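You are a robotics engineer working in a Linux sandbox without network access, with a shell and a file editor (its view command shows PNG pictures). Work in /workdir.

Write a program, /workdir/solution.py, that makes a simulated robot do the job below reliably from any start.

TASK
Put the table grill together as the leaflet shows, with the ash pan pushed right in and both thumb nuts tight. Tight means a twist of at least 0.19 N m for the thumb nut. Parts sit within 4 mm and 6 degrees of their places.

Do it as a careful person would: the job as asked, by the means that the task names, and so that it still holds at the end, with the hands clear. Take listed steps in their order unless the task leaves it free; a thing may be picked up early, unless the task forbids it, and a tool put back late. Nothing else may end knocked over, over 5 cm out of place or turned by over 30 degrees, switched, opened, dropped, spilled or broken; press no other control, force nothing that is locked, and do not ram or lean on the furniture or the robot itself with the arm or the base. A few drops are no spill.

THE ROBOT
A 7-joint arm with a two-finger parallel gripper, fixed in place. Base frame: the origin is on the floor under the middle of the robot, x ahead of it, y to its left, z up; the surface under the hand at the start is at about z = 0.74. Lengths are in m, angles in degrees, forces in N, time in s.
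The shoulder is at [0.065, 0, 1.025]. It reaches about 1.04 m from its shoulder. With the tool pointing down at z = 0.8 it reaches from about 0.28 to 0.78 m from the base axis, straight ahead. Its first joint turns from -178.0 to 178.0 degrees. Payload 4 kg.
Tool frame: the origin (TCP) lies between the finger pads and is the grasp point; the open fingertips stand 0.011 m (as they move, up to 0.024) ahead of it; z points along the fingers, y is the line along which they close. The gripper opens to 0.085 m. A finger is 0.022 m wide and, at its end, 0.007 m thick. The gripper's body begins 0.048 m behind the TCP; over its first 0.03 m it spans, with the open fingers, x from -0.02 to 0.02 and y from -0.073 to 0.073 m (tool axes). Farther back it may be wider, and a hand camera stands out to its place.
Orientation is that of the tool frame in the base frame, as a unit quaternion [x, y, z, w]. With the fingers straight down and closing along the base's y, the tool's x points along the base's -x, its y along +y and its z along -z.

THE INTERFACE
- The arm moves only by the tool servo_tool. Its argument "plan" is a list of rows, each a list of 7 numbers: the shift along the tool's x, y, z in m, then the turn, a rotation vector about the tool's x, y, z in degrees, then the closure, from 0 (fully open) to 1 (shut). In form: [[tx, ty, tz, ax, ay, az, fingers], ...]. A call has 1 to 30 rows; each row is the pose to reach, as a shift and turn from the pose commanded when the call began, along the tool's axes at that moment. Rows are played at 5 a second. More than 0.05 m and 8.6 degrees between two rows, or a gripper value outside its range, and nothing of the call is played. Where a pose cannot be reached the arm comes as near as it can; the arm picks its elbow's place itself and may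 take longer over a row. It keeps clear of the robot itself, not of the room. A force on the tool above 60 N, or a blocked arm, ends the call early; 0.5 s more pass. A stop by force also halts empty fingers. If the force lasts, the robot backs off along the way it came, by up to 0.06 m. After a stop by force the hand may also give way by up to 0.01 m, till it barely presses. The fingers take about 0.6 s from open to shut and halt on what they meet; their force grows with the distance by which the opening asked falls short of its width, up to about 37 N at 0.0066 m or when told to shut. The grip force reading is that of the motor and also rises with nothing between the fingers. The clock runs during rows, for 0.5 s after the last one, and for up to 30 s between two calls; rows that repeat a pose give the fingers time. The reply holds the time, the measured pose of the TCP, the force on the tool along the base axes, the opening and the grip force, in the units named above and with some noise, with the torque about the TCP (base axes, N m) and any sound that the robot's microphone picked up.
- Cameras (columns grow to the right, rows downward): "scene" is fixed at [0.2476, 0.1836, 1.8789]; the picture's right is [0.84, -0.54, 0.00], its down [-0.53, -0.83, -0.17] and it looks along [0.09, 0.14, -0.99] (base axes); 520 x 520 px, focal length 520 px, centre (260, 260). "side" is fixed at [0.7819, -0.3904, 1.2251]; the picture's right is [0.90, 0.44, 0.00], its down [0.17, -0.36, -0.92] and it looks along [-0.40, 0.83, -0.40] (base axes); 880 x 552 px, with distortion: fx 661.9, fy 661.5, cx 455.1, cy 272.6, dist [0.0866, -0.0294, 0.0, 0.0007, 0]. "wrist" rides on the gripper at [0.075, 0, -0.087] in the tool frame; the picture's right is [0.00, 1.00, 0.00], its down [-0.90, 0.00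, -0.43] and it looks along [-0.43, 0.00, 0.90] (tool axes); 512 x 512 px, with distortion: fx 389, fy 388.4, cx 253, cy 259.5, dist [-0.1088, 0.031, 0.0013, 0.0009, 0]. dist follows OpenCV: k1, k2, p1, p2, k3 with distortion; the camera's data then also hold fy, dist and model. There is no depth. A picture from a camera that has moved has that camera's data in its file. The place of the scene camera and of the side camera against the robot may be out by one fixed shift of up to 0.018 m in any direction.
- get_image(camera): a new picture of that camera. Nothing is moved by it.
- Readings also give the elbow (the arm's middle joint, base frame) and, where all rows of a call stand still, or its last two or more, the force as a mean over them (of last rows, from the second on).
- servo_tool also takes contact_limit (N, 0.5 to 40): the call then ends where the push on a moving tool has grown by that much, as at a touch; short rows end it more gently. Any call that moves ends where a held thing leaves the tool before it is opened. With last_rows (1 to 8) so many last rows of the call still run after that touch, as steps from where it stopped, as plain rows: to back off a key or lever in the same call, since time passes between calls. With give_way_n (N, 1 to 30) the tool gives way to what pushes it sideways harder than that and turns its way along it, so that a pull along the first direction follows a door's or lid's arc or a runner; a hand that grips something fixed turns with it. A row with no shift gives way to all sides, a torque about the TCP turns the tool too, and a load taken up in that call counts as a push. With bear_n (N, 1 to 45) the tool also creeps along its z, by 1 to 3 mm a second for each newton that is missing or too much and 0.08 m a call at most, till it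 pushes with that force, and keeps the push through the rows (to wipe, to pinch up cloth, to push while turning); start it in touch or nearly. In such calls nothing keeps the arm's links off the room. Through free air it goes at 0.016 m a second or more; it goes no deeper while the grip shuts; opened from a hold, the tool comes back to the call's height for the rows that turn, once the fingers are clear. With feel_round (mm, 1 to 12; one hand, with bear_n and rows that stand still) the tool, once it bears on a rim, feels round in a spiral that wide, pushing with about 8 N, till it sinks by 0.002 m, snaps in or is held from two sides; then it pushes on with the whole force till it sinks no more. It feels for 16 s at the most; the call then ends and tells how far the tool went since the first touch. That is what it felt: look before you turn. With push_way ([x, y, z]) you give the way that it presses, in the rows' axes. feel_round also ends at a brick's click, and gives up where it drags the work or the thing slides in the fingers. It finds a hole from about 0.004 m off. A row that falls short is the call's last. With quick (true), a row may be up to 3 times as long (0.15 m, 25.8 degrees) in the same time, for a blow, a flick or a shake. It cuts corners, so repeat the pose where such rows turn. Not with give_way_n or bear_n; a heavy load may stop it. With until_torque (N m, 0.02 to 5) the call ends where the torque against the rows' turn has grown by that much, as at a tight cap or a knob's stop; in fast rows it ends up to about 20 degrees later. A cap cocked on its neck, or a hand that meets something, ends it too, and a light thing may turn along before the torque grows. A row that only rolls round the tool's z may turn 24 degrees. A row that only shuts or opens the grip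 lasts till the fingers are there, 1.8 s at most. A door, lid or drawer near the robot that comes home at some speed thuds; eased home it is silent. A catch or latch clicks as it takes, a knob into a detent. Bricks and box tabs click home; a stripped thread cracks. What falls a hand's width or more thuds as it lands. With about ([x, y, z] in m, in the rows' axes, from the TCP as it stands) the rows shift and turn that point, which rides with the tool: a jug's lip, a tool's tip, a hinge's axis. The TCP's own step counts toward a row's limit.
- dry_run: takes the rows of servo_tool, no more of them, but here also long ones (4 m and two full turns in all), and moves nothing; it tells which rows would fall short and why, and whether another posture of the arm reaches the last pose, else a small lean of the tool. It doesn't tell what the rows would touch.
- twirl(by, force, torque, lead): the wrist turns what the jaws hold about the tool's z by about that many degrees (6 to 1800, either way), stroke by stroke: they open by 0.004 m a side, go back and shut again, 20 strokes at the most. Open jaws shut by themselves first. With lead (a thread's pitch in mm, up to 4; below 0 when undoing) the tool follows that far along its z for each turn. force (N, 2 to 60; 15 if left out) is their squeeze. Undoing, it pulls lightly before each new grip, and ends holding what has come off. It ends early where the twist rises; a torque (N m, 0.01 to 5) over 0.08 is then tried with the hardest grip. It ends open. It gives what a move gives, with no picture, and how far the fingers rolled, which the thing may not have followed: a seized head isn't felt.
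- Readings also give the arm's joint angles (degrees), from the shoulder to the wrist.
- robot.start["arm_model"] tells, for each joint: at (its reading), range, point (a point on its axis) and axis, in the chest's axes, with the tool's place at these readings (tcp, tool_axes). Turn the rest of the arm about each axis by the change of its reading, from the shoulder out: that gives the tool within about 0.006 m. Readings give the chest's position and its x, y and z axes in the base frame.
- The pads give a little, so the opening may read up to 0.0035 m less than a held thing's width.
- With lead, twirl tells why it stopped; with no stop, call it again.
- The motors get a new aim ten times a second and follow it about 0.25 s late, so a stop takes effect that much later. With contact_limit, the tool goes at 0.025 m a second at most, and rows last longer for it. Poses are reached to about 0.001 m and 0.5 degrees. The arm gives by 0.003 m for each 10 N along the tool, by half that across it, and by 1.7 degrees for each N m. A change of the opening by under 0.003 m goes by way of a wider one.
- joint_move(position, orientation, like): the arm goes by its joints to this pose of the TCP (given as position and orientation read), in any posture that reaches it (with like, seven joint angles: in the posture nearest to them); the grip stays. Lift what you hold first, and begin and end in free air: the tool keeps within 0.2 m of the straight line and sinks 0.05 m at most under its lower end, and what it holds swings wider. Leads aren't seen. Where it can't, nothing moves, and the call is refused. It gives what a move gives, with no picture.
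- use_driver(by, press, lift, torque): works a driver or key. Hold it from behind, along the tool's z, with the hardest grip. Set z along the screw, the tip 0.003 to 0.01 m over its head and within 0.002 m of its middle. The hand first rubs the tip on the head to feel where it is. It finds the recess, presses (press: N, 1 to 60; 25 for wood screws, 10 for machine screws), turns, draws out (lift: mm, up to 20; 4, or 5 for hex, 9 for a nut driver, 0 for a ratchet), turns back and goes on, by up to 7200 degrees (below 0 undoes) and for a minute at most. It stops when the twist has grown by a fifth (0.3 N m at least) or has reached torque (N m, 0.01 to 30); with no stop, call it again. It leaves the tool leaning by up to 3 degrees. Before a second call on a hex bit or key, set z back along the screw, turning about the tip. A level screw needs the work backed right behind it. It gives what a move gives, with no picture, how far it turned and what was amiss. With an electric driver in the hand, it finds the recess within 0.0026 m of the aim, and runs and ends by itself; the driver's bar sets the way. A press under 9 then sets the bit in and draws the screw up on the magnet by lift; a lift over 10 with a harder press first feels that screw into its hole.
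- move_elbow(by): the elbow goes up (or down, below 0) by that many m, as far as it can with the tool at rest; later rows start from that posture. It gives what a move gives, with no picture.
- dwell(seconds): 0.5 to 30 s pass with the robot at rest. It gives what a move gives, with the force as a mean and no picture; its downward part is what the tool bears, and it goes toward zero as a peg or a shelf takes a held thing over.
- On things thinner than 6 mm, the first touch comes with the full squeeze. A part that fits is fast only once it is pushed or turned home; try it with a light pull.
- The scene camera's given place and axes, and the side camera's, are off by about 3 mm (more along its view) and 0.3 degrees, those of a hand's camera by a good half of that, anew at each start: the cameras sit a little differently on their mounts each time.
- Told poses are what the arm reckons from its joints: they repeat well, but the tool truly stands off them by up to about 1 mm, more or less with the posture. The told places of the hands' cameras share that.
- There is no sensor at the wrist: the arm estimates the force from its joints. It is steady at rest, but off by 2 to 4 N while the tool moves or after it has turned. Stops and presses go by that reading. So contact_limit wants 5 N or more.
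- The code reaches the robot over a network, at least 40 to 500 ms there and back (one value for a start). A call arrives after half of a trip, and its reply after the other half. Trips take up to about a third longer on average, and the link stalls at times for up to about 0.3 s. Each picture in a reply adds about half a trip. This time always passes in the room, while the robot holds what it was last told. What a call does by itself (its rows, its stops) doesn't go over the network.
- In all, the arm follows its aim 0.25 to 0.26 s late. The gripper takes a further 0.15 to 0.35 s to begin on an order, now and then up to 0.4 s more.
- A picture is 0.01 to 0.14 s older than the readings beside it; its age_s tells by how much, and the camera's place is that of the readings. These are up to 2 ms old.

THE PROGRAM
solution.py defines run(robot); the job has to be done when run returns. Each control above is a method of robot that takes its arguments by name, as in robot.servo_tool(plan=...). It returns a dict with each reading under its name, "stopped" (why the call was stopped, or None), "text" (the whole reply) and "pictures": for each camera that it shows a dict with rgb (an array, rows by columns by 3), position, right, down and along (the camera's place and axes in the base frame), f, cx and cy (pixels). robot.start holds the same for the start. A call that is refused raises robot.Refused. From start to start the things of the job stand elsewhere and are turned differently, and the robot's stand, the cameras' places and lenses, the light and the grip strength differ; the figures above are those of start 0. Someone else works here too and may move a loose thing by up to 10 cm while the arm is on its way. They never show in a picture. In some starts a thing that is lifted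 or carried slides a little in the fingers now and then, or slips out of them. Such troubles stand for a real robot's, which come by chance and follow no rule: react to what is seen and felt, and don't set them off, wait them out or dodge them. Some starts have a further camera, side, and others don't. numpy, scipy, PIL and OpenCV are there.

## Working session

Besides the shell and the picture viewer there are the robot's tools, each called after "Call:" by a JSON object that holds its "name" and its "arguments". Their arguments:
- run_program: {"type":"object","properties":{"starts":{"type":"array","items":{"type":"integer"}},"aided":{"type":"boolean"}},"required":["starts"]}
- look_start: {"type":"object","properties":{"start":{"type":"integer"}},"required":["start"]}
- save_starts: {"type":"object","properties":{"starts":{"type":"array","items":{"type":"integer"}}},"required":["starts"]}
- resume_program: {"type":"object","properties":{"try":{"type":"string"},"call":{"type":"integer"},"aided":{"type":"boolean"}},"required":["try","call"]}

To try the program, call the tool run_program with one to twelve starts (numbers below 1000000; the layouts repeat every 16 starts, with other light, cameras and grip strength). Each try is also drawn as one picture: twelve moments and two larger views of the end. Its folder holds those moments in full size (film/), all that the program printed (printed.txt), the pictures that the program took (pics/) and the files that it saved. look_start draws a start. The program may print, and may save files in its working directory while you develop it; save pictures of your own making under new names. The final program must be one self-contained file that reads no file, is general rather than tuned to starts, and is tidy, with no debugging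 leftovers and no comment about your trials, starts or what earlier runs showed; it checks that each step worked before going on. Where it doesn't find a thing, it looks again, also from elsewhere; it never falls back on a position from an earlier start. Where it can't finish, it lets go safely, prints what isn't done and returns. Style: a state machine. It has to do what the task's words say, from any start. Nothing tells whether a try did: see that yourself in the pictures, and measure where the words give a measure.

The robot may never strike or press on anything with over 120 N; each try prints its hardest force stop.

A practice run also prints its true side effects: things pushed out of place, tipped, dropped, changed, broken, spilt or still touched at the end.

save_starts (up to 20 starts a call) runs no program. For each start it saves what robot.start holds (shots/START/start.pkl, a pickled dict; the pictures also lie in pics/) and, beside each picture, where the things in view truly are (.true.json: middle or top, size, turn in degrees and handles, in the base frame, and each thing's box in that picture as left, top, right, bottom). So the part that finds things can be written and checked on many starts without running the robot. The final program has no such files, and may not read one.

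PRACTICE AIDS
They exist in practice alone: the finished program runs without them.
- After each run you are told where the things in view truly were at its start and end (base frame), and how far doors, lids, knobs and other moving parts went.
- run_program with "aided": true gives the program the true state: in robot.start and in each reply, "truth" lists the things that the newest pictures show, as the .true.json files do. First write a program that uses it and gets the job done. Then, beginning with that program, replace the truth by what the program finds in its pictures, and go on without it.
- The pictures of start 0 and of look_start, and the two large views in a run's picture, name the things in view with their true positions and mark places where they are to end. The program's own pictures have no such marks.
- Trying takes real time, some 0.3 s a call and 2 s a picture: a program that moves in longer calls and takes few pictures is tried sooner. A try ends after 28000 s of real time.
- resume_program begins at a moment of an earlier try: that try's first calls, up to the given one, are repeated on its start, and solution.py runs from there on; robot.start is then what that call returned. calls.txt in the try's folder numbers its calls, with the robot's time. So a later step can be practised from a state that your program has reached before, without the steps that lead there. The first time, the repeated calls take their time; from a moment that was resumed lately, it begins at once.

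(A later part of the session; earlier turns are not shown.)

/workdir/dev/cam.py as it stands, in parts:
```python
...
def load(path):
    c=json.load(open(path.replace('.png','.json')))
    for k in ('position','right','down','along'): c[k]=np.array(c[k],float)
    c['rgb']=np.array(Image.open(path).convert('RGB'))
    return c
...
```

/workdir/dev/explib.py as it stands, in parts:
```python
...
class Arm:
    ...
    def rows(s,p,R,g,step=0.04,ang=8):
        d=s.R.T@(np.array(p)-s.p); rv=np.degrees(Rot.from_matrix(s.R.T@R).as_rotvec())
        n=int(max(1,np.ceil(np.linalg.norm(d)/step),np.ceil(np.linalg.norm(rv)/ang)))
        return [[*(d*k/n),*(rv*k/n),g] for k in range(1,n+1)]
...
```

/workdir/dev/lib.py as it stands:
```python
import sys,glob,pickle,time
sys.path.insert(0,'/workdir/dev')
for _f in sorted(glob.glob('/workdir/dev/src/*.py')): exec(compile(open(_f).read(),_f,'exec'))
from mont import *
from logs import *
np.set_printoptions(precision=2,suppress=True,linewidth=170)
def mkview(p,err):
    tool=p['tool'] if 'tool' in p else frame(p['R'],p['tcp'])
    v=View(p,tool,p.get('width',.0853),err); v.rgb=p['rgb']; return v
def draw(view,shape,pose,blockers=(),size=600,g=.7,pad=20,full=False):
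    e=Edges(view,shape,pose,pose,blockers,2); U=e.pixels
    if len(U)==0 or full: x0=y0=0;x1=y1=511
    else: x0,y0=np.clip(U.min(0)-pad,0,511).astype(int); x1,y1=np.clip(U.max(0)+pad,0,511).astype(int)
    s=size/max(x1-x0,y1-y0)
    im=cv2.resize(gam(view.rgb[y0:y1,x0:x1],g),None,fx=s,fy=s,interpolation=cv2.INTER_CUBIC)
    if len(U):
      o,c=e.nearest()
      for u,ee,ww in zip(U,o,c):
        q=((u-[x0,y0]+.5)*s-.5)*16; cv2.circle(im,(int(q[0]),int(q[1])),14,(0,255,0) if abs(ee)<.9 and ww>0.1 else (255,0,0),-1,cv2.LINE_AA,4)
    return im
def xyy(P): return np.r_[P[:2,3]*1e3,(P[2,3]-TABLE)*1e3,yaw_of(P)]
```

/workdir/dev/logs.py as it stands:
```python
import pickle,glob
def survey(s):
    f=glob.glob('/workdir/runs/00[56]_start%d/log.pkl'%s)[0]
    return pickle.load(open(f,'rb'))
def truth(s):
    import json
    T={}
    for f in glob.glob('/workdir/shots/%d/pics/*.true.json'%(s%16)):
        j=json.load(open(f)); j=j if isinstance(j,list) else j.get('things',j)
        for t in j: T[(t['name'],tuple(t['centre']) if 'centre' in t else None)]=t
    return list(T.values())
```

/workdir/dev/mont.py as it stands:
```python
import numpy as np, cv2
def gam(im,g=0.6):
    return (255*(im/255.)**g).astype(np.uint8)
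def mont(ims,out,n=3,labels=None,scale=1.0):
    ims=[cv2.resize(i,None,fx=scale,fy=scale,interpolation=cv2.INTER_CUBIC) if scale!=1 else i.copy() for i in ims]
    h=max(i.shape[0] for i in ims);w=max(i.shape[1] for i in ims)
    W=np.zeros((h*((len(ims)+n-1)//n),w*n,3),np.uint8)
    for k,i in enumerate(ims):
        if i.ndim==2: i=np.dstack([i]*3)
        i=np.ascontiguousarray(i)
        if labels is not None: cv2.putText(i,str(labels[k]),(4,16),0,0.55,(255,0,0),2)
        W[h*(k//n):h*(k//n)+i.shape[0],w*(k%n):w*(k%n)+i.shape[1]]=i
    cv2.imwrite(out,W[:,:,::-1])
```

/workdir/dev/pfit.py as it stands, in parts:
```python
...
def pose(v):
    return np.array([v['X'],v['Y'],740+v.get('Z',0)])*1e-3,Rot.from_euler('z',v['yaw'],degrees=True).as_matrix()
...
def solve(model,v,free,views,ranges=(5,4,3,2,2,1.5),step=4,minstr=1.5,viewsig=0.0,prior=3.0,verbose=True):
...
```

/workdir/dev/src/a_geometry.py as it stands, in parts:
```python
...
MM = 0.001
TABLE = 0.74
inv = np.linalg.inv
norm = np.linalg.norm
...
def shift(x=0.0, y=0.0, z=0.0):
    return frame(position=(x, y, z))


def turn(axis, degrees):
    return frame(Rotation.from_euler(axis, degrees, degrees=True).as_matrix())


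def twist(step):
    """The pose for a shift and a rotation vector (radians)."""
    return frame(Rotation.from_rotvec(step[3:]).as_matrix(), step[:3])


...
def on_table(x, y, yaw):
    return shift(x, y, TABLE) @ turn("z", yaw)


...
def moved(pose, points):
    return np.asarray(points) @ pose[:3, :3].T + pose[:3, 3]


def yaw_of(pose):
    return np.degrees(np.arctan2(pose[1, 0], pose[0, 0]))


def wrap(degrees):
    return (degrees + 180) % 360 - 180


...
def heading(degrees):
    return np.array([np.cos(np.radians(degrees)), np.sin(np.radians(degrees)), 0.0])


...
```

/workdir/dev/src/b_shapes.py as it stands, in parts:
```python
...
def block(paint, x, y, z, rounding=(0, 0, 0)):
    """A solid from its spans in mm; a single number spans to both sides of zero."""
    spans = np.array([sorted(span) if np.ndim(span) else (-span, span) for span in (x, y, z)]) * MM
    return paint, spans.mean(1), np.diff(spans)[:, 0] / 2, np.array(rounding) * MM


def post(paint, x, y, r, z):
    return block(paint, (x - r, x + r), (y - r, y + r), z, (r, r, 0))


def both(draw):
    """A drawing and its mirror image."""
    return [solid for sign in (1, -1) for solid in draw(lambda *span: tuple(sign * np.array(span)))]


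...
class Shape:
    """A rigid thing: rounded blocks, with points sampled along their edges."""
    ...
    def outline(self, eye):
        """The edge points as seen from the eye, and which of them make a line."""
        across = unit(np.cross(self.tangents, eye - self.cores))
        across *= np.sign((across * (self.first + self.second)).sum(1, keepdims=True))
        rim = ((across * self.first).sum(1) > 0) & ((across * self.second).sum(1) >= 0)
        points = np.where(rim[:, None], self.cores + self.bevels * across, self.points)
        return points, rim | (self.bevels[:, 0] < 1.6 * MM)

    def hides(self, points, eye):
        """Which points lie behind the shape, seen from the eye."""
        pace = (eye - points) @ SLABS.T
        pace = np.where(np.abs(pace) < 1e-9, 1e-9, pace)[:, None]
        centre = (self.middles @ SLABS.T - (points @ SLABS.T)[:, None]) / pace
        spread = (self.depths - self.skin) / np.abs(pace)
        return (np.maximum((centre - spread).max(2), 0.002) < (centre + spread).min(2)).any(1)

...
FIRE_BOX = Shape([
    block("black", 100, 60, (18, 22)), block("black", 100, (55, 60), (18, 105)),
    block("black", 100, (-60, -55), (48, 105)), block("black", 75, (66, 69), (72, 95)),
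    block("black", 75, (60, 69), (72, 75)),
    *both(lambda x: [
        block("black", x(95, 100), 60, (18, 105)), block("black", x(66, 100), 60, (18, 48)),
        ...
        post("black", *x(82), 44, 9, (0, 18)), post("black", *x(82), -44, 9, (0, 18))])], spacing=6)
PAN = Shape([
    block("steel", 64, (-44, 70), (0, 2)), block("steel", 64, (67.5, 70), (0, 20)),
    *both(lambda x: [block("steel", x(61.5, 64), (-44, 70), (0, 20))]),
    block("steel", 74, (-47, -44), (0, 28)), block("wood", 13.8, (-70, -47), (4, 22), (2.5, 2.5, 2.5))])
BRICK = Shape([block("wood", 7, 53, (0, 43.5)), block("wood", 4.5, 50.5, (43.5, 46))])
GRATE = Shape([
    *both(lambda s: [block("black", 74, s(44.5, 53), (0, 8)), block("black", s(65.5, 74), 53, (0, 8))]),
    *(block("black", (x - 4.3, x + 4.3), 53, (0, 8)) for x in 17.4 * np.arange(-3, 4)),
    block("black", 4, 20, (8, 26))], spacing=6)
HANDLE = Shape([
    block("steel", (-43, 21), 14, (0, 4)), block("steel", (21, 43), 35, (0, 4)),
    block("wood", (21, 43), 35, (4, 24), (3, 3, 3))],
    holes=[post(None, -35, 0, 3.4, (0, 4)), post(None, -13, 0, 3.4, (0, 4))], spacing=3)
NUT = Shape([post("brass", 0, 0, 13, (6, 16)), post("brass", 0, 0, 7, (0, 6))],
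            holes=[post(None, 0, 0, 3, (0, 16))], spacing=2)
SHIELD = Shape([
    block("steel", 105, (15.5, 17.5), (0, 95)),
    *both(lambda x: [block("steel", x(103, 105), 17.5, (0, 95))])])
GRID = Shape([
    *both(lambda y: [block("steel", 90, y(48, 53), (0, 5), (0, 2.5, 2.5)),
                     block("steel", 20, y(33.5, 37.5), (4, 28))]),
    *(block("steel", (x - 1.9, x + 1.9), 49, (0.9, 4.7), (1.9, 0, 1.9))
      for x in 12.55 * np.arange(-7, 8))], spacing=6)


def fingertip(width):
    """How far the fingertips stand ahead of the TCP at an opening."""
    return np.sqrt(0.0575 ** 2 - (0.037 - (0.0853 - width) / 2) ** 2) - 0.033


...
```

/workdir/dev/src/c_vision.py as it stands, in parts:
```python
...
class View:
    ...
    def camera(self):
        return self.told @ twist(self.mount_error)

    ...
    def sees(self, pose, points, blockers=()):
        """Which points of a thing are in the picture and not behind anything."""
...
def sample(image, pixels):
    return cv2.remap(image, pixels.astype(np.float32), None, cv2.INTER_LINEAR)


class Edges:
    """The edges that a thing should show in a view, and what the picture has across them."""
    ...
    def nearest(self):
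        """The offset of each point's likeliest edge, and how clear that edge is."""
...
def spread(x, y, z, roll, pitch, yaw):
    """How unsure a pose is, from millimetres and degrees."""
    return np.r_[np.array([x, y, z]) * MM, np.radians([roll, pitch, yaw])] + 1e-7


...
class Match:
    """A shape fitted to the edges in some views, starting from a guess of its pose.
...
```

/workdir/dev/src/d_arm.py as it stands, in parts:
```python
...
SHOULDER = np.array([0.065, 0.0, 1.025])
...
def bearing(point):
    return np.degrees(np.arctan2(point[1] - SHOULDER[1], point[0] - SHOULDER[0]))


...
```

View /tmp/m0.png

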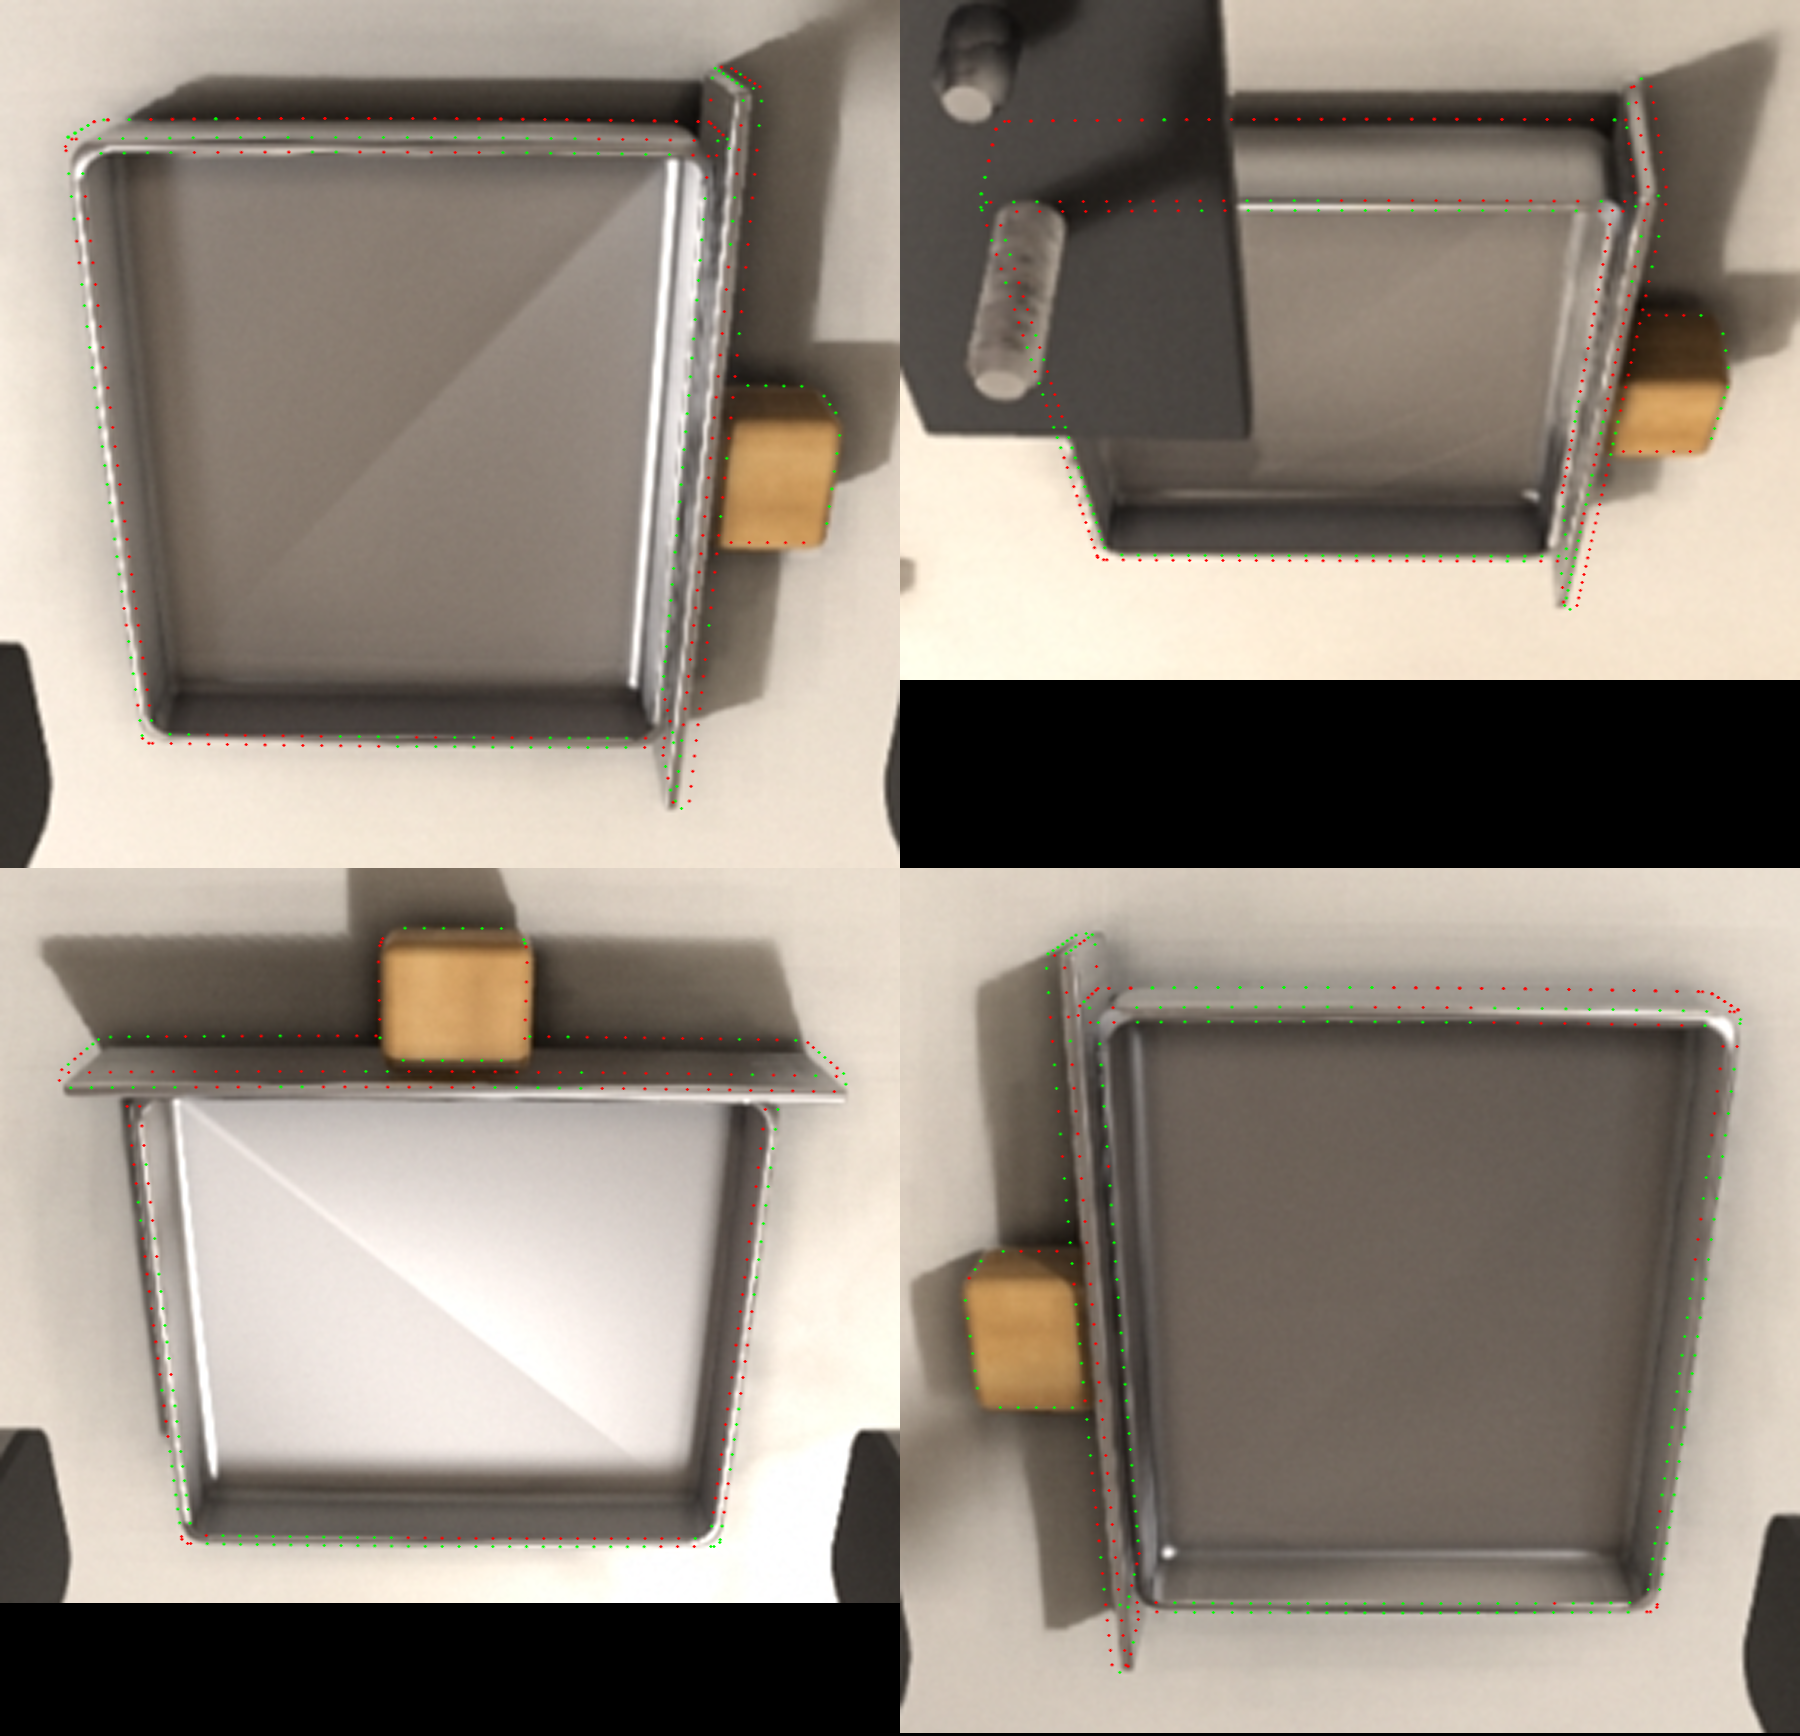

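```bash
cd /workdir/dev; cat > tune.py <<'E'
from lib import *
def tune(build,par,pose,views,reaches=(4,3,3,2,2,2),poses=None):
    par=dict(par); keys=list(par); p0=dict(par); poses=poses or [pose.copy() for v in views]
    for reach in reaches:
        sh=build(type('o',(),par)); alt=[build(type('o',(),{**par,k:par[k]+.01})) for k in keys]
        n=len(keys); nv=len(views); rows=[];res=[];wt=[]
        for i,v in enumerate(views):
            e=Edges(v,sh,poses[i],poses[i],(),reach); eye=moved(inv(poses[i]),v.camera[:3,3]); P=sh.outline(eye)[0]
            J=np.zeros((len(e.pixels),n+3+3*nv))
            for k,a in enumerate(alt):
                if len(a.points)==len(sh.points): J[:,k]=((a.outline(eye)[0]-P)[e.drawn]*e.by_pose[:,:3]).sum(1)/.01
            J[:,n:n+3]=e.by_pose[:,[0,1,5]]*[MM,MM,.0175]*3
            J[:,n+3+3*i:n+6+3*i]=e.by_pose[:,:3]*MM*.3
            o,c=e.nearest(); rows.append(J);res.append(o);wt.append(c)
        J=np.vstack(rows);r=np.concatenate(res);w=np.concatenate(wt);dx=np.zeros(J.shape[1]); pr=np.r_[np.full(n,.3),np.ones(3+3*nv)*3]
        for _ in range(8):
            W=w/(1+((r-J@dx)/(.3*reach))**2)**2; H=J.T@(J*W[:,None])+np.diag(pr); dx=np.linalg.solve(H,J.T@(W*r))
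        for k,x in zip(keys,dx): par[k]+=x
        st=twist(np.r_[dx[n:n+2]*3*MM,0,0,0,dx[n+2]*3*.0175]); pose=pose@st
        poses=[q@st@shift(*(dx[n+3+3*i:n+6+3*i]*.3*MM)) for i,q in enumerate(poses)]
    sd=np.sqrt(np.diag(inv(H)))
    print(' '.join('%s=%.2f(%.2f)'%(k,par[k],s) for k,s in zip(keys,sd)),xyy(pose),'q',(w*(abs(r-J@dx)<.9)).mean().round(2))
    return sh,poses
if __name__=='__main__':
    L=pickle.load(open('/workdir/dev/log0.pkl','rb')); err=pickle.load(open('err0.pkl','rb')); V=[mkview(p,err) for p in L]; ims=[]
    def pan(g): return Shape([block("steel", 58, (-40, 64), (0, 2)),block("steel", 59, (g.yi, g.yo), (g.z0, 20),(1,1,1)),*both(lambda x: [block("steel", x(g.xi, g.xo), (-38, 65), (g.z0, 20),(1,1,1))]),
        block("steel", g.W, (g.f0, g.f1), (0, 28),(1,1,1)), block("wood", g.k, (-70, g.f0), (g.k0, g.k1), (2.5, 2.5, 2.5))])
    def handle(g): return Shape([block("steel", (g.s0, 21), g.w, (0, g.t)), block("steel", (g.p0, g.p1), g.W, (0, g.t)),block("wood", (g.b0, g.b1), g.W2, (g.t, 24), (3, 3, 3))],holes=[post(None, g.h1, 0, g.r1, (0, g.t)), post(None, g.h2, 0, g.r2, (0, g.t))], spacing=3)
    def nut(g): return Shape([post("brass", 0, 0, g.r, (g.z0, g.z1)), post("brass", 0, 0, g.c, (0, g.z0))],holes=[post(None, 0, 0, g.h, (0, g.z1))], spacing=2)
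    def brick(g): return Shape([block("wood", g.a, g.b, (0, g.z)), block("wood", g.c, g.d, (g.z, g.h))])
    def shield(g): return Shape([block("steel", g.a, (g.b0, g.b1), (0, g.h)),*both(lambda x: [block("steel", x(g.ai, g.a), (-17.5,g.b1), (0, g.h))])])
    def grid(g): return Shape([*both(lambda y: [block("steel", g.a, y(g.y-2.5, g.y+2.5), (0, 5), (0, 2.5, 2.5)),block("steel", g.tw, y(g.t0, g.t1), (g.tz, g.th))]),*(block("steel", (x - g.r, x + g.r), 49, (g.z-g.r, g.z+g.r), (g.r, 0, g.r)) for x in g.p*.1 * np.arange(-7, 8))], spacing=6)
    for b,par,(x,y,a),I in ((pan,dict(yi=67.5,yo=70,xi=61.5,xo=64,z0=3,W=74,f0=-45.5,f1=-42.5,k=14,k0=4,k1=22),(621,260,125),(15,16,18,19,20,21)),
        (handle,dict(s0=-43,w=14,t=4,p0=21,p1=43,W=35,b0=21,b1=43,W2=35,h1=-35,h2=-13,r1=3.4,r2=3.4),(526.3,104.3,-79.2),range(24,34)),
        (nut,dict(r=13,z0=6,z1=16,c=7,h=3),(442.4,250.4,0),range(34,39)),(brick,dict(a=7,b=53,z=43.5,c=4.5,d=50.5,h=46),(419.9,148.1,-71.7),range(39,44)),
        (shield,dict(a=105,b0=15.5,b1=17.5,ai=103,h=95),(737.8,431,121.4),(22,23)),(grid,dict(a=90,y=50.5,tw=20,t0=33.5,t1=37.5,tz=4,th=28,r=1.9,z=2.8,p=125.5),(210.4,744.5,-36),(51,52,53,54))):
        vs=[V[i] for i in I]; sh,ps=tune(b,par,on_table(x*MM,y*MM,a),vs)
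        ims+=[draw(vs[k],sh,ps[k],size=620,g=.9) for k in (0,len(vs)//2)]
    mont(ims,'/tmp/m0.png',3)
E
python3 tune.py
```

```text
yi=67.06(0.10) yo=69.89(0.10) xi=61.61(0.06) xo=64.43(0.06) z0=2.56(0.13) W=74.00(1.83) f0=-45.37(0.09) f1=-42.03(0.09) k=14.01(0.12) k0=3.04(0.46) k1=22.77(0.22) [620.89 259.52   0.   124.85] q 0.58
s0=-41.73(0.15) w=14.05(0.03) t=4.04(0.06) p0=22.97(0.15) p1=44.43(0.15) W=34.95(0.09) b0=23.03(0.15) b1=44.30(0.14) W2=34.88(0.05) h1=-33.64(0.16) h2=-11.56(0.16) r1=3.40(0.06) r2=3.42(0.06) [525.96 105.5    0.   -79.27] q 0.76
r=13.02(0.04) z0=5.97(0.20) z1=16.03(0.15) c=5.92(0.33) h=2.96(0.10) [442.2  250.38   0.     0.28] q 0.86
a=6.99(1.83) b=53.00(1.83) z=43.45(0.13) c=4.52(0.05) d=52.80(0.17) h=46.41(0.12) [419.82 148.14   0.   -71.74] q 0.57
a=105.02(0.10) b0=14.22(0.33) b1=17.59(0.29) ai=102.38(0.18) h=94.72(0.13) [737.96 430.89   0.   121.46] q 0.7
a=90.52(0.13) y=50.58(0.07) tw=19.70(0.15) t0=34.30(0.11) t1=38.27(0.10) tz=4.80(0.24) th=26.07(0.14) r=1.69(0.02) z=2.68(0.12) p=126.96(0.10) [210.84 745.13   0.   -35.94] q 0.63
```

View /tmp/m0.png

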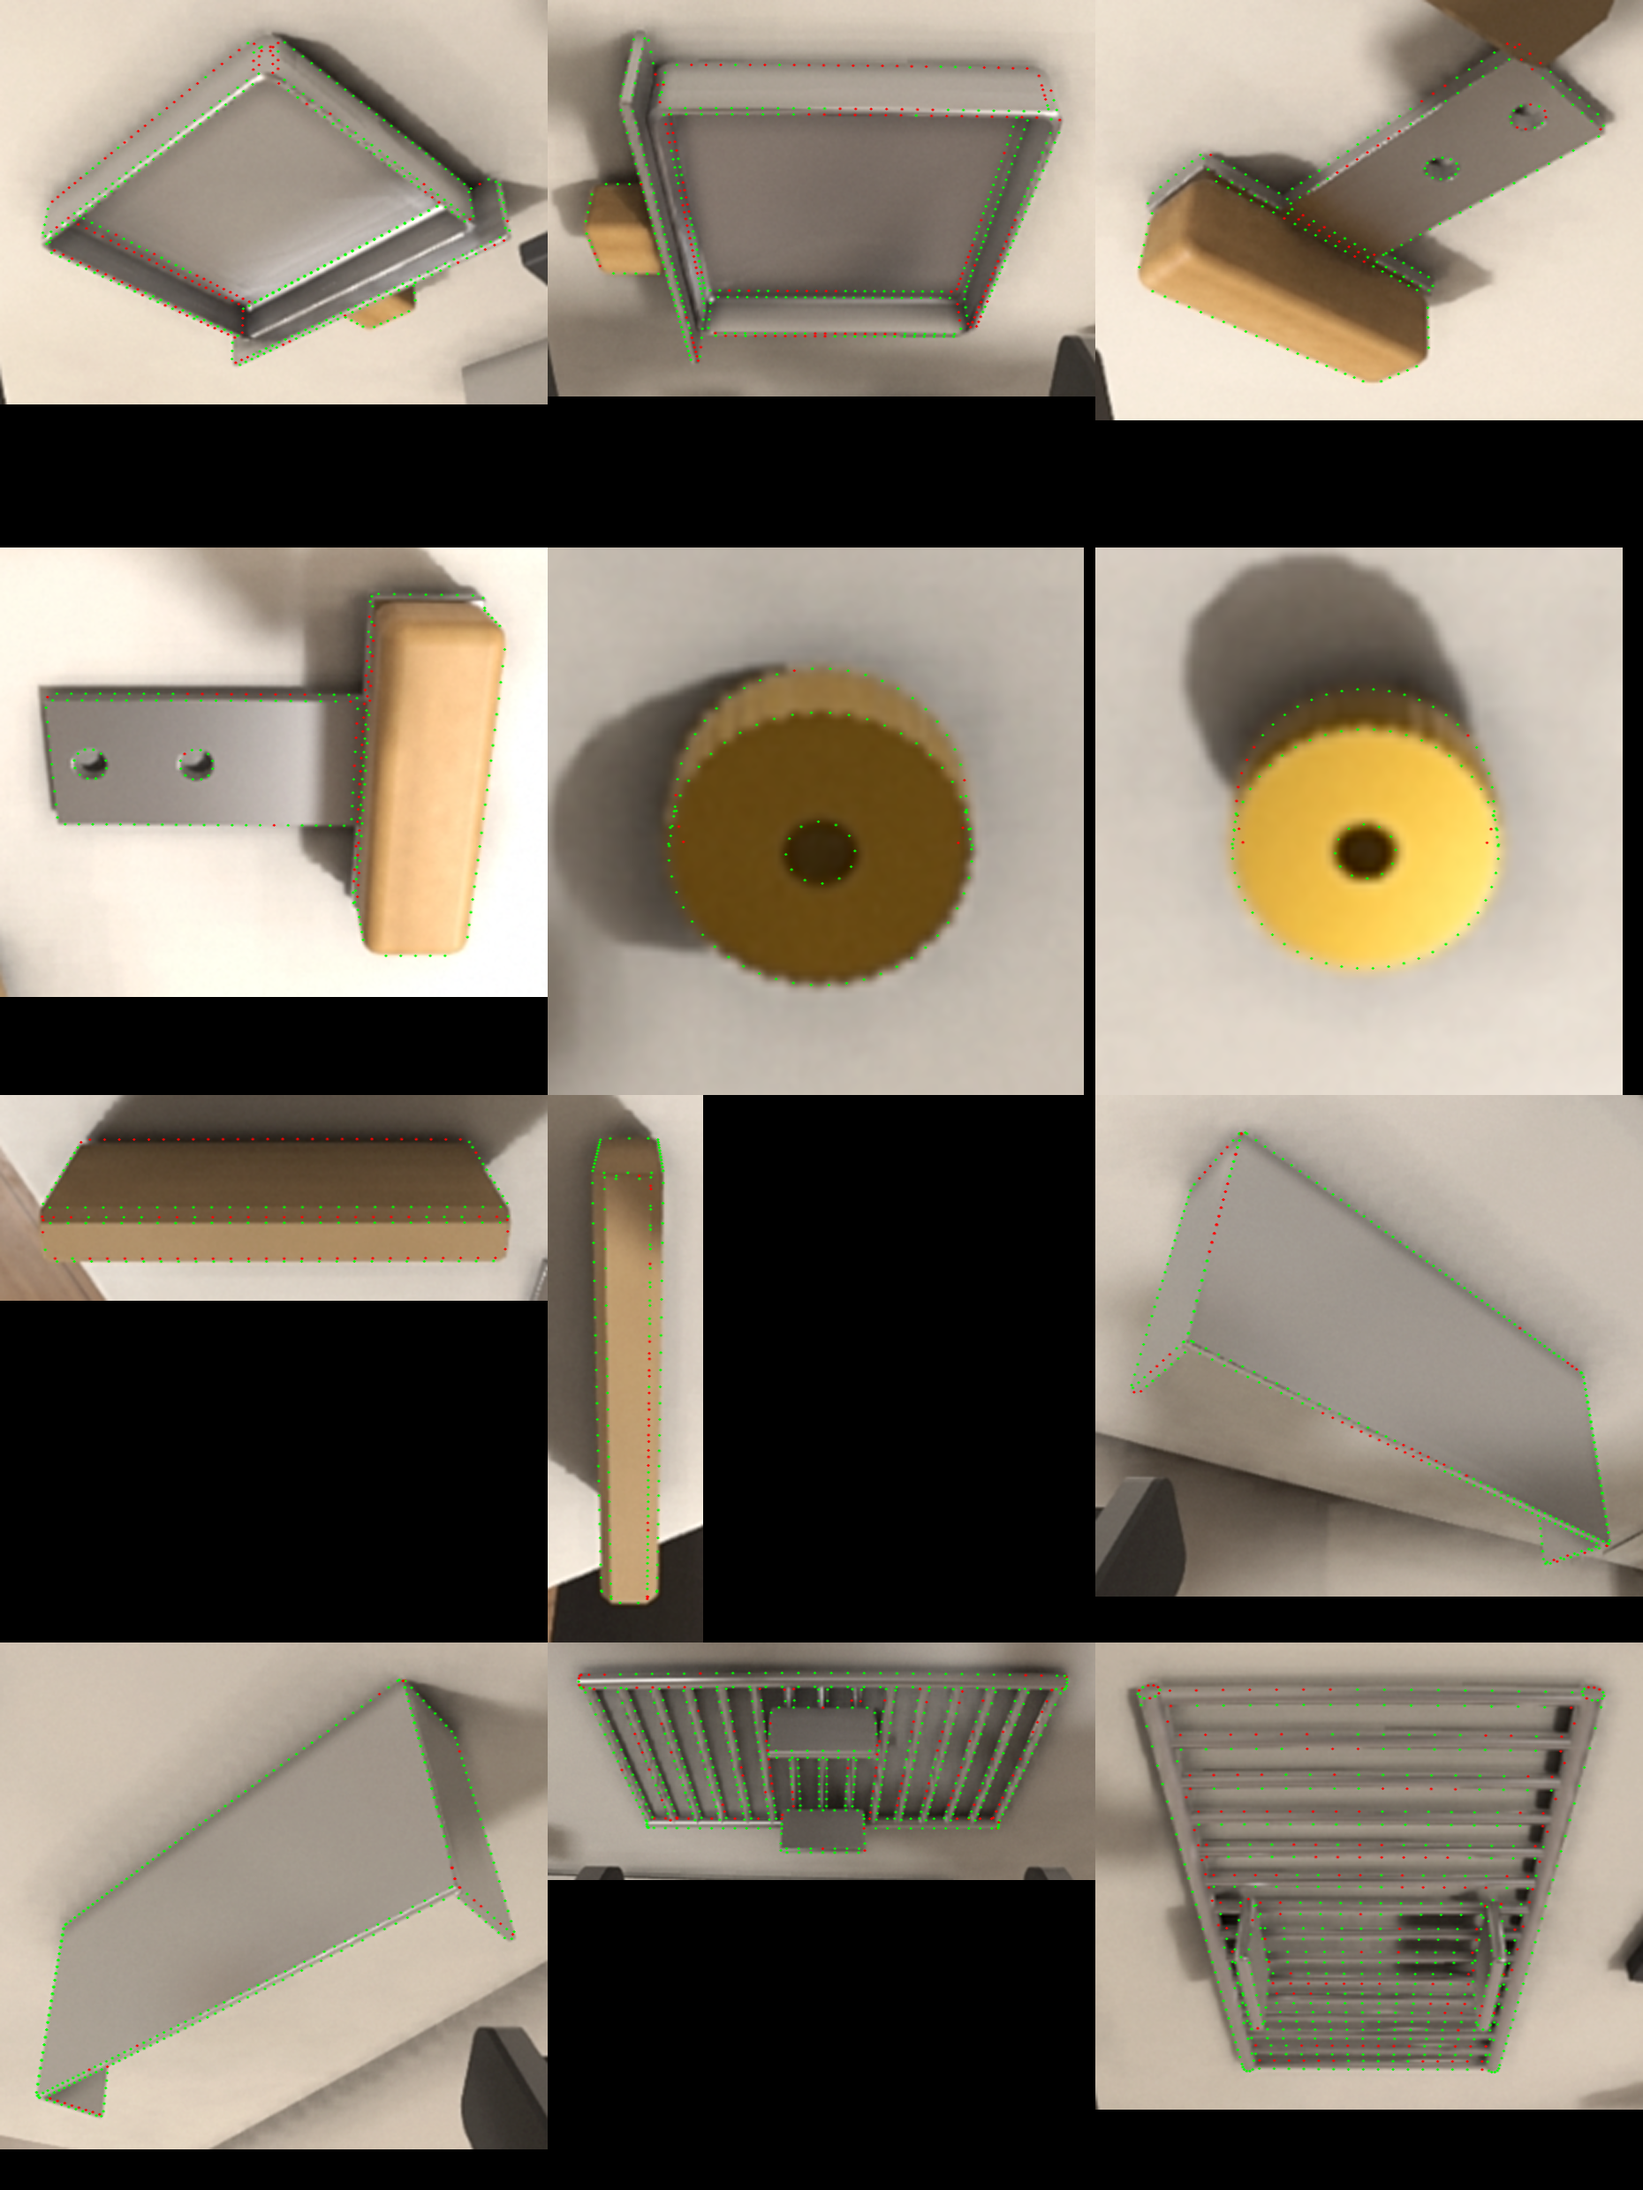

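```bash
cd /workdir/dev; python3 - <<'E'
f='/workdir/dev/src/b_shapes.py'; s=open(f).read()
a=s.index('PAN = Shape'); b=s.index('GRATE = Shape')
s=s[:a]+'''PAN = Shape([
    block("steel", 58, (-40, 64), (0, 2)), block("steel", 59, (67, 70), (2.5, 20), (1, 1, 1)),
    *both(lambda x: [block("steel", x(61.5, 64.3), (-38, 65), (2.5, 20), (1, 1, 1))]),
    block("steel", 74, (-45.3, -42), (0, 28), (1, 1, 1)),
    block("wood", 14, (-70, -45.3), (3, 23), (2.5, 2.5, 2.5))])
BRICK = Shape([block("wood", 7, 53, (2.3, 43.7)), block("wood", 4.7, 53, (0, 46))])
'''+s[b:]
a=s.index('HANDLE = Shape'); b=s.index('def fingertip')
s=s[:a]+'''HANDLE = Shape([
    block("steel", (-43, 22), 14, (0, 4)), block("steel", (21.5, 43), 35, (0, 4)),
    block("wood", (21.5, 43), 35, (4, 24), (3, 3, 3))],
    holes=[post(None, -35, 0, 3.4, (0, 4)), post(None, -13, 0, 3.4, (0, 4))], spacing=3)
NUT = Shape([post("brass", 0, 0, 13, (6, 16)), post("brass", 0, 0, 6, (0, 6))],
            holes=[post(None, 0, 0, 3, (0, 16))], spacing=2)
SHIELD = Shape([
    block("steel", 105, (14.7, 17.5), (0, 95)),
    *both(lambda x: [block("steel", x(102.3, 105), 17.5, (0, 95))])])
GRID = Shape([
    *both(lambda y: [block("steel", 90.5, y(48, 53), (0, 5), (0, 2.5, 2.5)),
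                     block("steel", 20, y(34.2, 38.2), (4.5, 27.3), (1.5, 1.5, 1.5))]),
    *(block("steel", (x - 1.7, x + 1.7), 49, (1, 4.4), (1.7, 0, 1.7))
      for x in 12.7 * np.arange(-7, 8))], spacing=6)


'''+s[b:]
open(f,'w').write(s)
E
cat > src/c_vision2.py <<'E'
# ---------------------------------------------------------------- finding things

CELL = 3 * MM
UP = np.array([0.0, 0.0, 1.0])


class Chart:
    """Views laid onto level planes and averaged: only what is at that height stays sharp."""

    def __init__(self, views, low, high, floor=TABLE):
        self.views, self.low, self.floor, self.levels = views, np.array(low), floor, {}
        self.cells = np.dstack(np.meshgrid(*(np.arange(a, b, CELL) for a, b in zip(low, high))))

    def level(self, height):
        """Per cell: the edge's doubled direction (two channels), darkness and warmth."""
        if height not in self.levels:
            points = np.dstack([self.cells, np.full(self.cells.shape[:2], self.floor + height)])
            total, weights = 0.0, 1e-9
            for view in self.views:
                local = moved(inv(view.camera), points)
                pixels = cv2.resize(view.pixels(local), None, fx=2, fy=2)
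                light, dark, warmth, free = sample(view.layers, pixels).transpose(2, 0, 1)
                slope = cv2.Sobel(light, -1, 1, 0, scale=1 / 8) + 1j * cv2.Sobel(light, -1, 0, 1, scale=1 / 8)
                edge = slope ** 2 / (np.abs(slope) ** 2 + 0.0006)
                free = cv2.erode((free > 0.99).astype(np.float32), np.ones((3, 3)))
                layers = np.dstack([edge.real, edge.imag, dark, np.minimum(warmth / 0.45, 1), np.ones_like(free)])
                layers = cv2.resize(layers * free[..., None], None, fx=0.5, fy=0.5, interpolation=cv2.INTER_AREA)
                layers *= (norm(local, axis=2, keepdims=True) / 0.4) ** -4
                total, weights = total + layers[..., :4], weights + layers[..., 4:]
            self.levels[height] = cv2.GaussianBlur((total / (weights + 0.02)).astype(np.float32), (0, 0), 0.7)
        return self.levels[height]

    def search(self, stencil, count, turns=360):
        """The likeliest few level poses of a stencil, as pairs of score and pose."""
        margin = int(np.ceil(stencil.radius / CELL)) + 1
        steps = max(1, round(np.radians(turns) * stencil.radius / 0.009))
        found = []
        for yaw in np.arange(steps) * turns / steps:
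            scores = 0.0
            for height, pattern in stencil.patterns(yaw, margin):
                padded = np.pad(self.level(height), ((margin, margin), (margin, margin), (0, 0)))
                scores = scores + cv2.matchTemplate(padded, pattern, cv2.TM_CCORR)
            peaks = np.flatnonzero(scores == cv2.dilate(scores, np.ones((7, 7))))
            for peak in peaks[np.argsort(-scores.flat[peaks])[:count]]:
                found.append((scores.flat[peak], self.cells.reshape(-1, 2)[peak], yaw))
        kept = []
        for score, place, yaw in sorted(found, key=lambda entry: -entry[0]):
            if len(kept) < count and all(
                    norm(place - other) > 0.012 or abs(wrap((yaw - turned) * 360 / turns)) > 50
                    for _, other, turned in kept):
                kept.append((score, place, yaw))
        return [(score, shift(*place, self.floor) @ turn("z", yaw)) for score, place, yaw in kept]


class Stencil:
    """How a thing looks from above: points with weights for the channels of a chart."""

    def __init__(self, points, weights):
        self.points, self.weights = points, weights
        self.heights = np.round(points[:, 2] / 0.006) * 0.006
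        self.radius = norm(points[:, :2], axis=1).max()

    def patterns(self, yaw, margin):
        cells = np.rint(moved(turn("z", yaw), self.points)[:, :2] / CELL).astype(int) + margin
        weights = self.weights.copy()
        weights[:, :2] = weights[:, :2] @ turn("z", 2 * yaw)[:2, :2].T
        for height in np.unique(self.heights):
            pattern, level = np.zeros((2 * margin + 1, 2 * margin + 1, 4), np.float32), self.heights == height
            np.add.at(pattern, (cells[level, 1], cells[level, 0]), weights[level])
            yield height, pattern


def edge_weights(tangents):
    doubled = -(tangents[:, 0] + 1j * tangents[:, 1]) ** 2 / len(tangents)
    return np.c_[doubled.real, doubled.imag, np.zeros((len(tangents), 2))]


@functools.lru_cache(maxsize=None)
def stencil_of(shape, tipped=(0, 0)):
    """The stencil of a shape that lies tipped by so many degrees about its x and y."""
    rest = resting(shape, tipped)
    above = moved(inv(rest), 9 * UP)
    points, drawn = shape.outline(above)
    drawn &= ~shape.hides(points, above) & (np.abs(shape.tangents @ rest[2, :3]) < 0.1)
    drawn &= ((shape.first + shape.second) @ rest[2, :3] > 0)
    edges = moved(rest, points[drawn])
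    bands = np.round(edges[:, 2] / 0.006)
    usual = (bands[:, None] == bands).mean(1) > 0.07
    points, weights = [edges[usual]], [edge_weights(shape.tangents[drawn][usual] @ rest[:3, :3].T)]

    corners = moved(rest, shape.corners)
    low, high = corners.min(1), corners.max(1)
    spans = (np.arange(a - 0.02, b + 0.02, 0.004) for a, b in zip(low.min(0)[:2], high.max(0)[:2]))
    cells = np.array(list(itertools.product(*spans)))
    outside = np.maximum(low[:, :2] - cells[:, None], cells[:, None] - high[:, :2]).max(2)
    tops = np.where(outside < -0.002, high[:, 2], -1)
    paints, heights = np.array(shape.paints)[tops.argmax(1)], tops.max(1)
    ring = (outside.min(1) > 0.012) & (outside.min(1) < 0.02)
    dark, warm = (heights > 0) & (paints == "black"), (heights > 0) & np.isin(paints, ("wood", "brass"))
    plain = (heights > 0) & ~warm
    heights = np.where(ring, 0, heights)
    heights = points[0][np.abs(heights[:, None] - points[0][:, 2]).argmin(1), 2]
    for chosen, tint in ((ring, (-0.3, -0.4)), (dark, (0.4, 0)), (warm, (-0.2, 0.4)), (plain, (0, -0.3))):
        points.append(np.c_[cells, heights][chosen])
        weights.append(np.tile((0, 0, *tint), (chosen.sum(), 1)) / max(chosen.sum(), 1))
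    return Stencil(np.vstack(points), np.vstack(weights))


def resting(shape, tipped=(0, 0)):
    """The pose of a shape that lies tipped on the plane z = 0."""
    pose = turn("xy", tipped)
    corners = moved(pose, shape.corners.reshape(-1, 3))
    return shift(*(-(corners.min(0) + corners.max(0))[:2] / 2 * any(tipped)), -corners[:, 2].min()) @ pose
E
cat > t3.py <<'E'
from lib import *
K={'grill fire box':(FIRE_BOX,360,1),'ash pan':(PAN,360,1),'coal grate':(GRATE,180,1),'cooking grid':(GRID,180,1),'wind shield':(SHIELD,360,1),'fire brick':(BRICK,180,2),'grill handle':(HANDLE,360,2),'thumb nut':(NUT,1,2)}
def truths(L):
    T={}
    for p in L:
        for t in p['truth'] or []:
            if t['name'] in K:
                P=on_table(*t['centre'][:2],t['yaw'])@shift(y=-.0045*(t['name']=='grill fire box'))
                T.setdefault(t['name'],[])
                if all(norm(P[:2,3]-Q[:2,3])>.02 for Q in T[t['name']]): T[t['name']].append(P)
    return T
if __name__=='__main__':
  for s in map(int,sys.argv[1:]):
    L=survey(s); T=truths(L); err=np.zeros(6); V=[mkview(p,err) for p in L[:-1]]
    sc=L[-1]; c=sc['position']+sc['along']*(TABLE-sc['position'][2])/sc['along'][2]; b0=bearing(c)
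    print('==',s,'bearings rel',np.round([min(bearing(P[:3,3])-b0 for v in T.values() for P in v),bearing(T['grill fire box'][0][:3,3])-b0,max(bearing(P[:3,3])-b0 for v in T.values() for P in v)]))
    V=[v for v in V if abs(bearing(v.tool[:3,3])-b0+10)<75]
    pts=np.array([SHOULDER[:2]+r*heading(b0+a)[:2] for r in (.25,.95) for a in range(-65,66,5)])
    t=time.time(); C=Chart(V,pts.min(0),pts.max(0))
    for n,(sh,turns,cnt) in K.items():
        out=[]
        for score,P in C.search(stencil_of(sh),cnt+3,turns):
            Q=min(T[n],key=lambda Q:norm(Q[:2,3]-P[:2,3])); d=norm(Q[:2,3]-P[:2,3])*1e3; a=abs(wrap((yaw_of(P)-yaw_of(Q))*360/turns))*turns/360
            vs=sorted(V,key=lambda v:-v.sees(P,sh.points).mean()/norm(v.camera[:3,3]-P[:3,3])**2)[:3]
            m=Match(sh,P,vs,spread(3,3,0,0,0,3)); d=norm(Q[:2,3]-m.pose[:2,3])*1e3
            out.append('%s%.2f/%.2f(%.0f)'%('*' if d<6 and a<10 else ' ',score,m.quality,d))
        print('%-15s'%n,' '.join(out))
    print(round(time.time()-t,1),flush=True)
E
python3 t3.py 16 17
```

```text
== 16 bearings rel [-38.   2.  44.]
grill fire box  *0.81/0.75(1)  0.80/0.64(1)  0.40/0.41(29)  0.39/0.36(29)
ash pan         *0.83/0.64(1)  0.49/0.40(577)  0.49/0.41(592)  0.48/0.43(4)
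coal grate      *0.73/0.69(1)  0.30/0.28(321)  0.29/0.42(71)  0.28/0.29(354)
cooking grid     0.28/0.32(163)  0.21/0.31(148) *0.21/0.58(2)  0.12/0.29(331)
wind shield      0.49/0.37(270)  0.39/0.35(247) *0.38/0.57(1)  0.30/0.24(274)
fire brick      *0.78/0.58(1) *0.74/0.56(1)  0.74/0.54(184)  0.68/0.51(160)  0.68/0.49(152)
grill handle    *0.64/0.64(2) *0.64/0.71(1)  0.48/0.25(63)  0.36/0.14(331)  0.34/0.25(344)
thumb nut       *0.72/0.73(2) *0.66/0.75(2)  0.42/0.43(232)  0.40/0.32(206)  0.39/0.39(190)
85.5
== 17 bearings rel [-38.   4.  41.]
grill fire box  *0.78/0.58(4)  0.74/0.54(4)  0.44/0.20(11)  0.39/0.24(6)
ash pan         *0.91/0.56(5)  0.56/0.40(287)  0.56/0.39(277)  0.49/0.44(19)
coal grate      *0.89/0.53(4)  0.76/0.46(17)  0.72/0.43(10)  0.63/0.40(34)
cooking grid     0.41/0.33(468)  0.41/0.33(466)  0.41/0.31(465) *0.31/0.52(5)
wind shield     *0.53/0.58(5)  0.46/0.23(1050)  0.46/0.28(477)  0.43/0.25(1005)
fire brick      *0.73/0.61(3)  0.68/0.64(249)  0.66/0.45(291) *0.65/0.52(5)  0.55/0.36(366)
grill handle    *0.74/0.57(4) *0.69/0.58(5)  0.43/0.32(61)  0.40/0.34(66)  0.38/0.25(28)
thumb nut       *0.71/0.73(4) *0.64/0.82(4)  0.46/0.42(136)  0.45/0.31(119)  0.38/0.34(231)
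67.2
```

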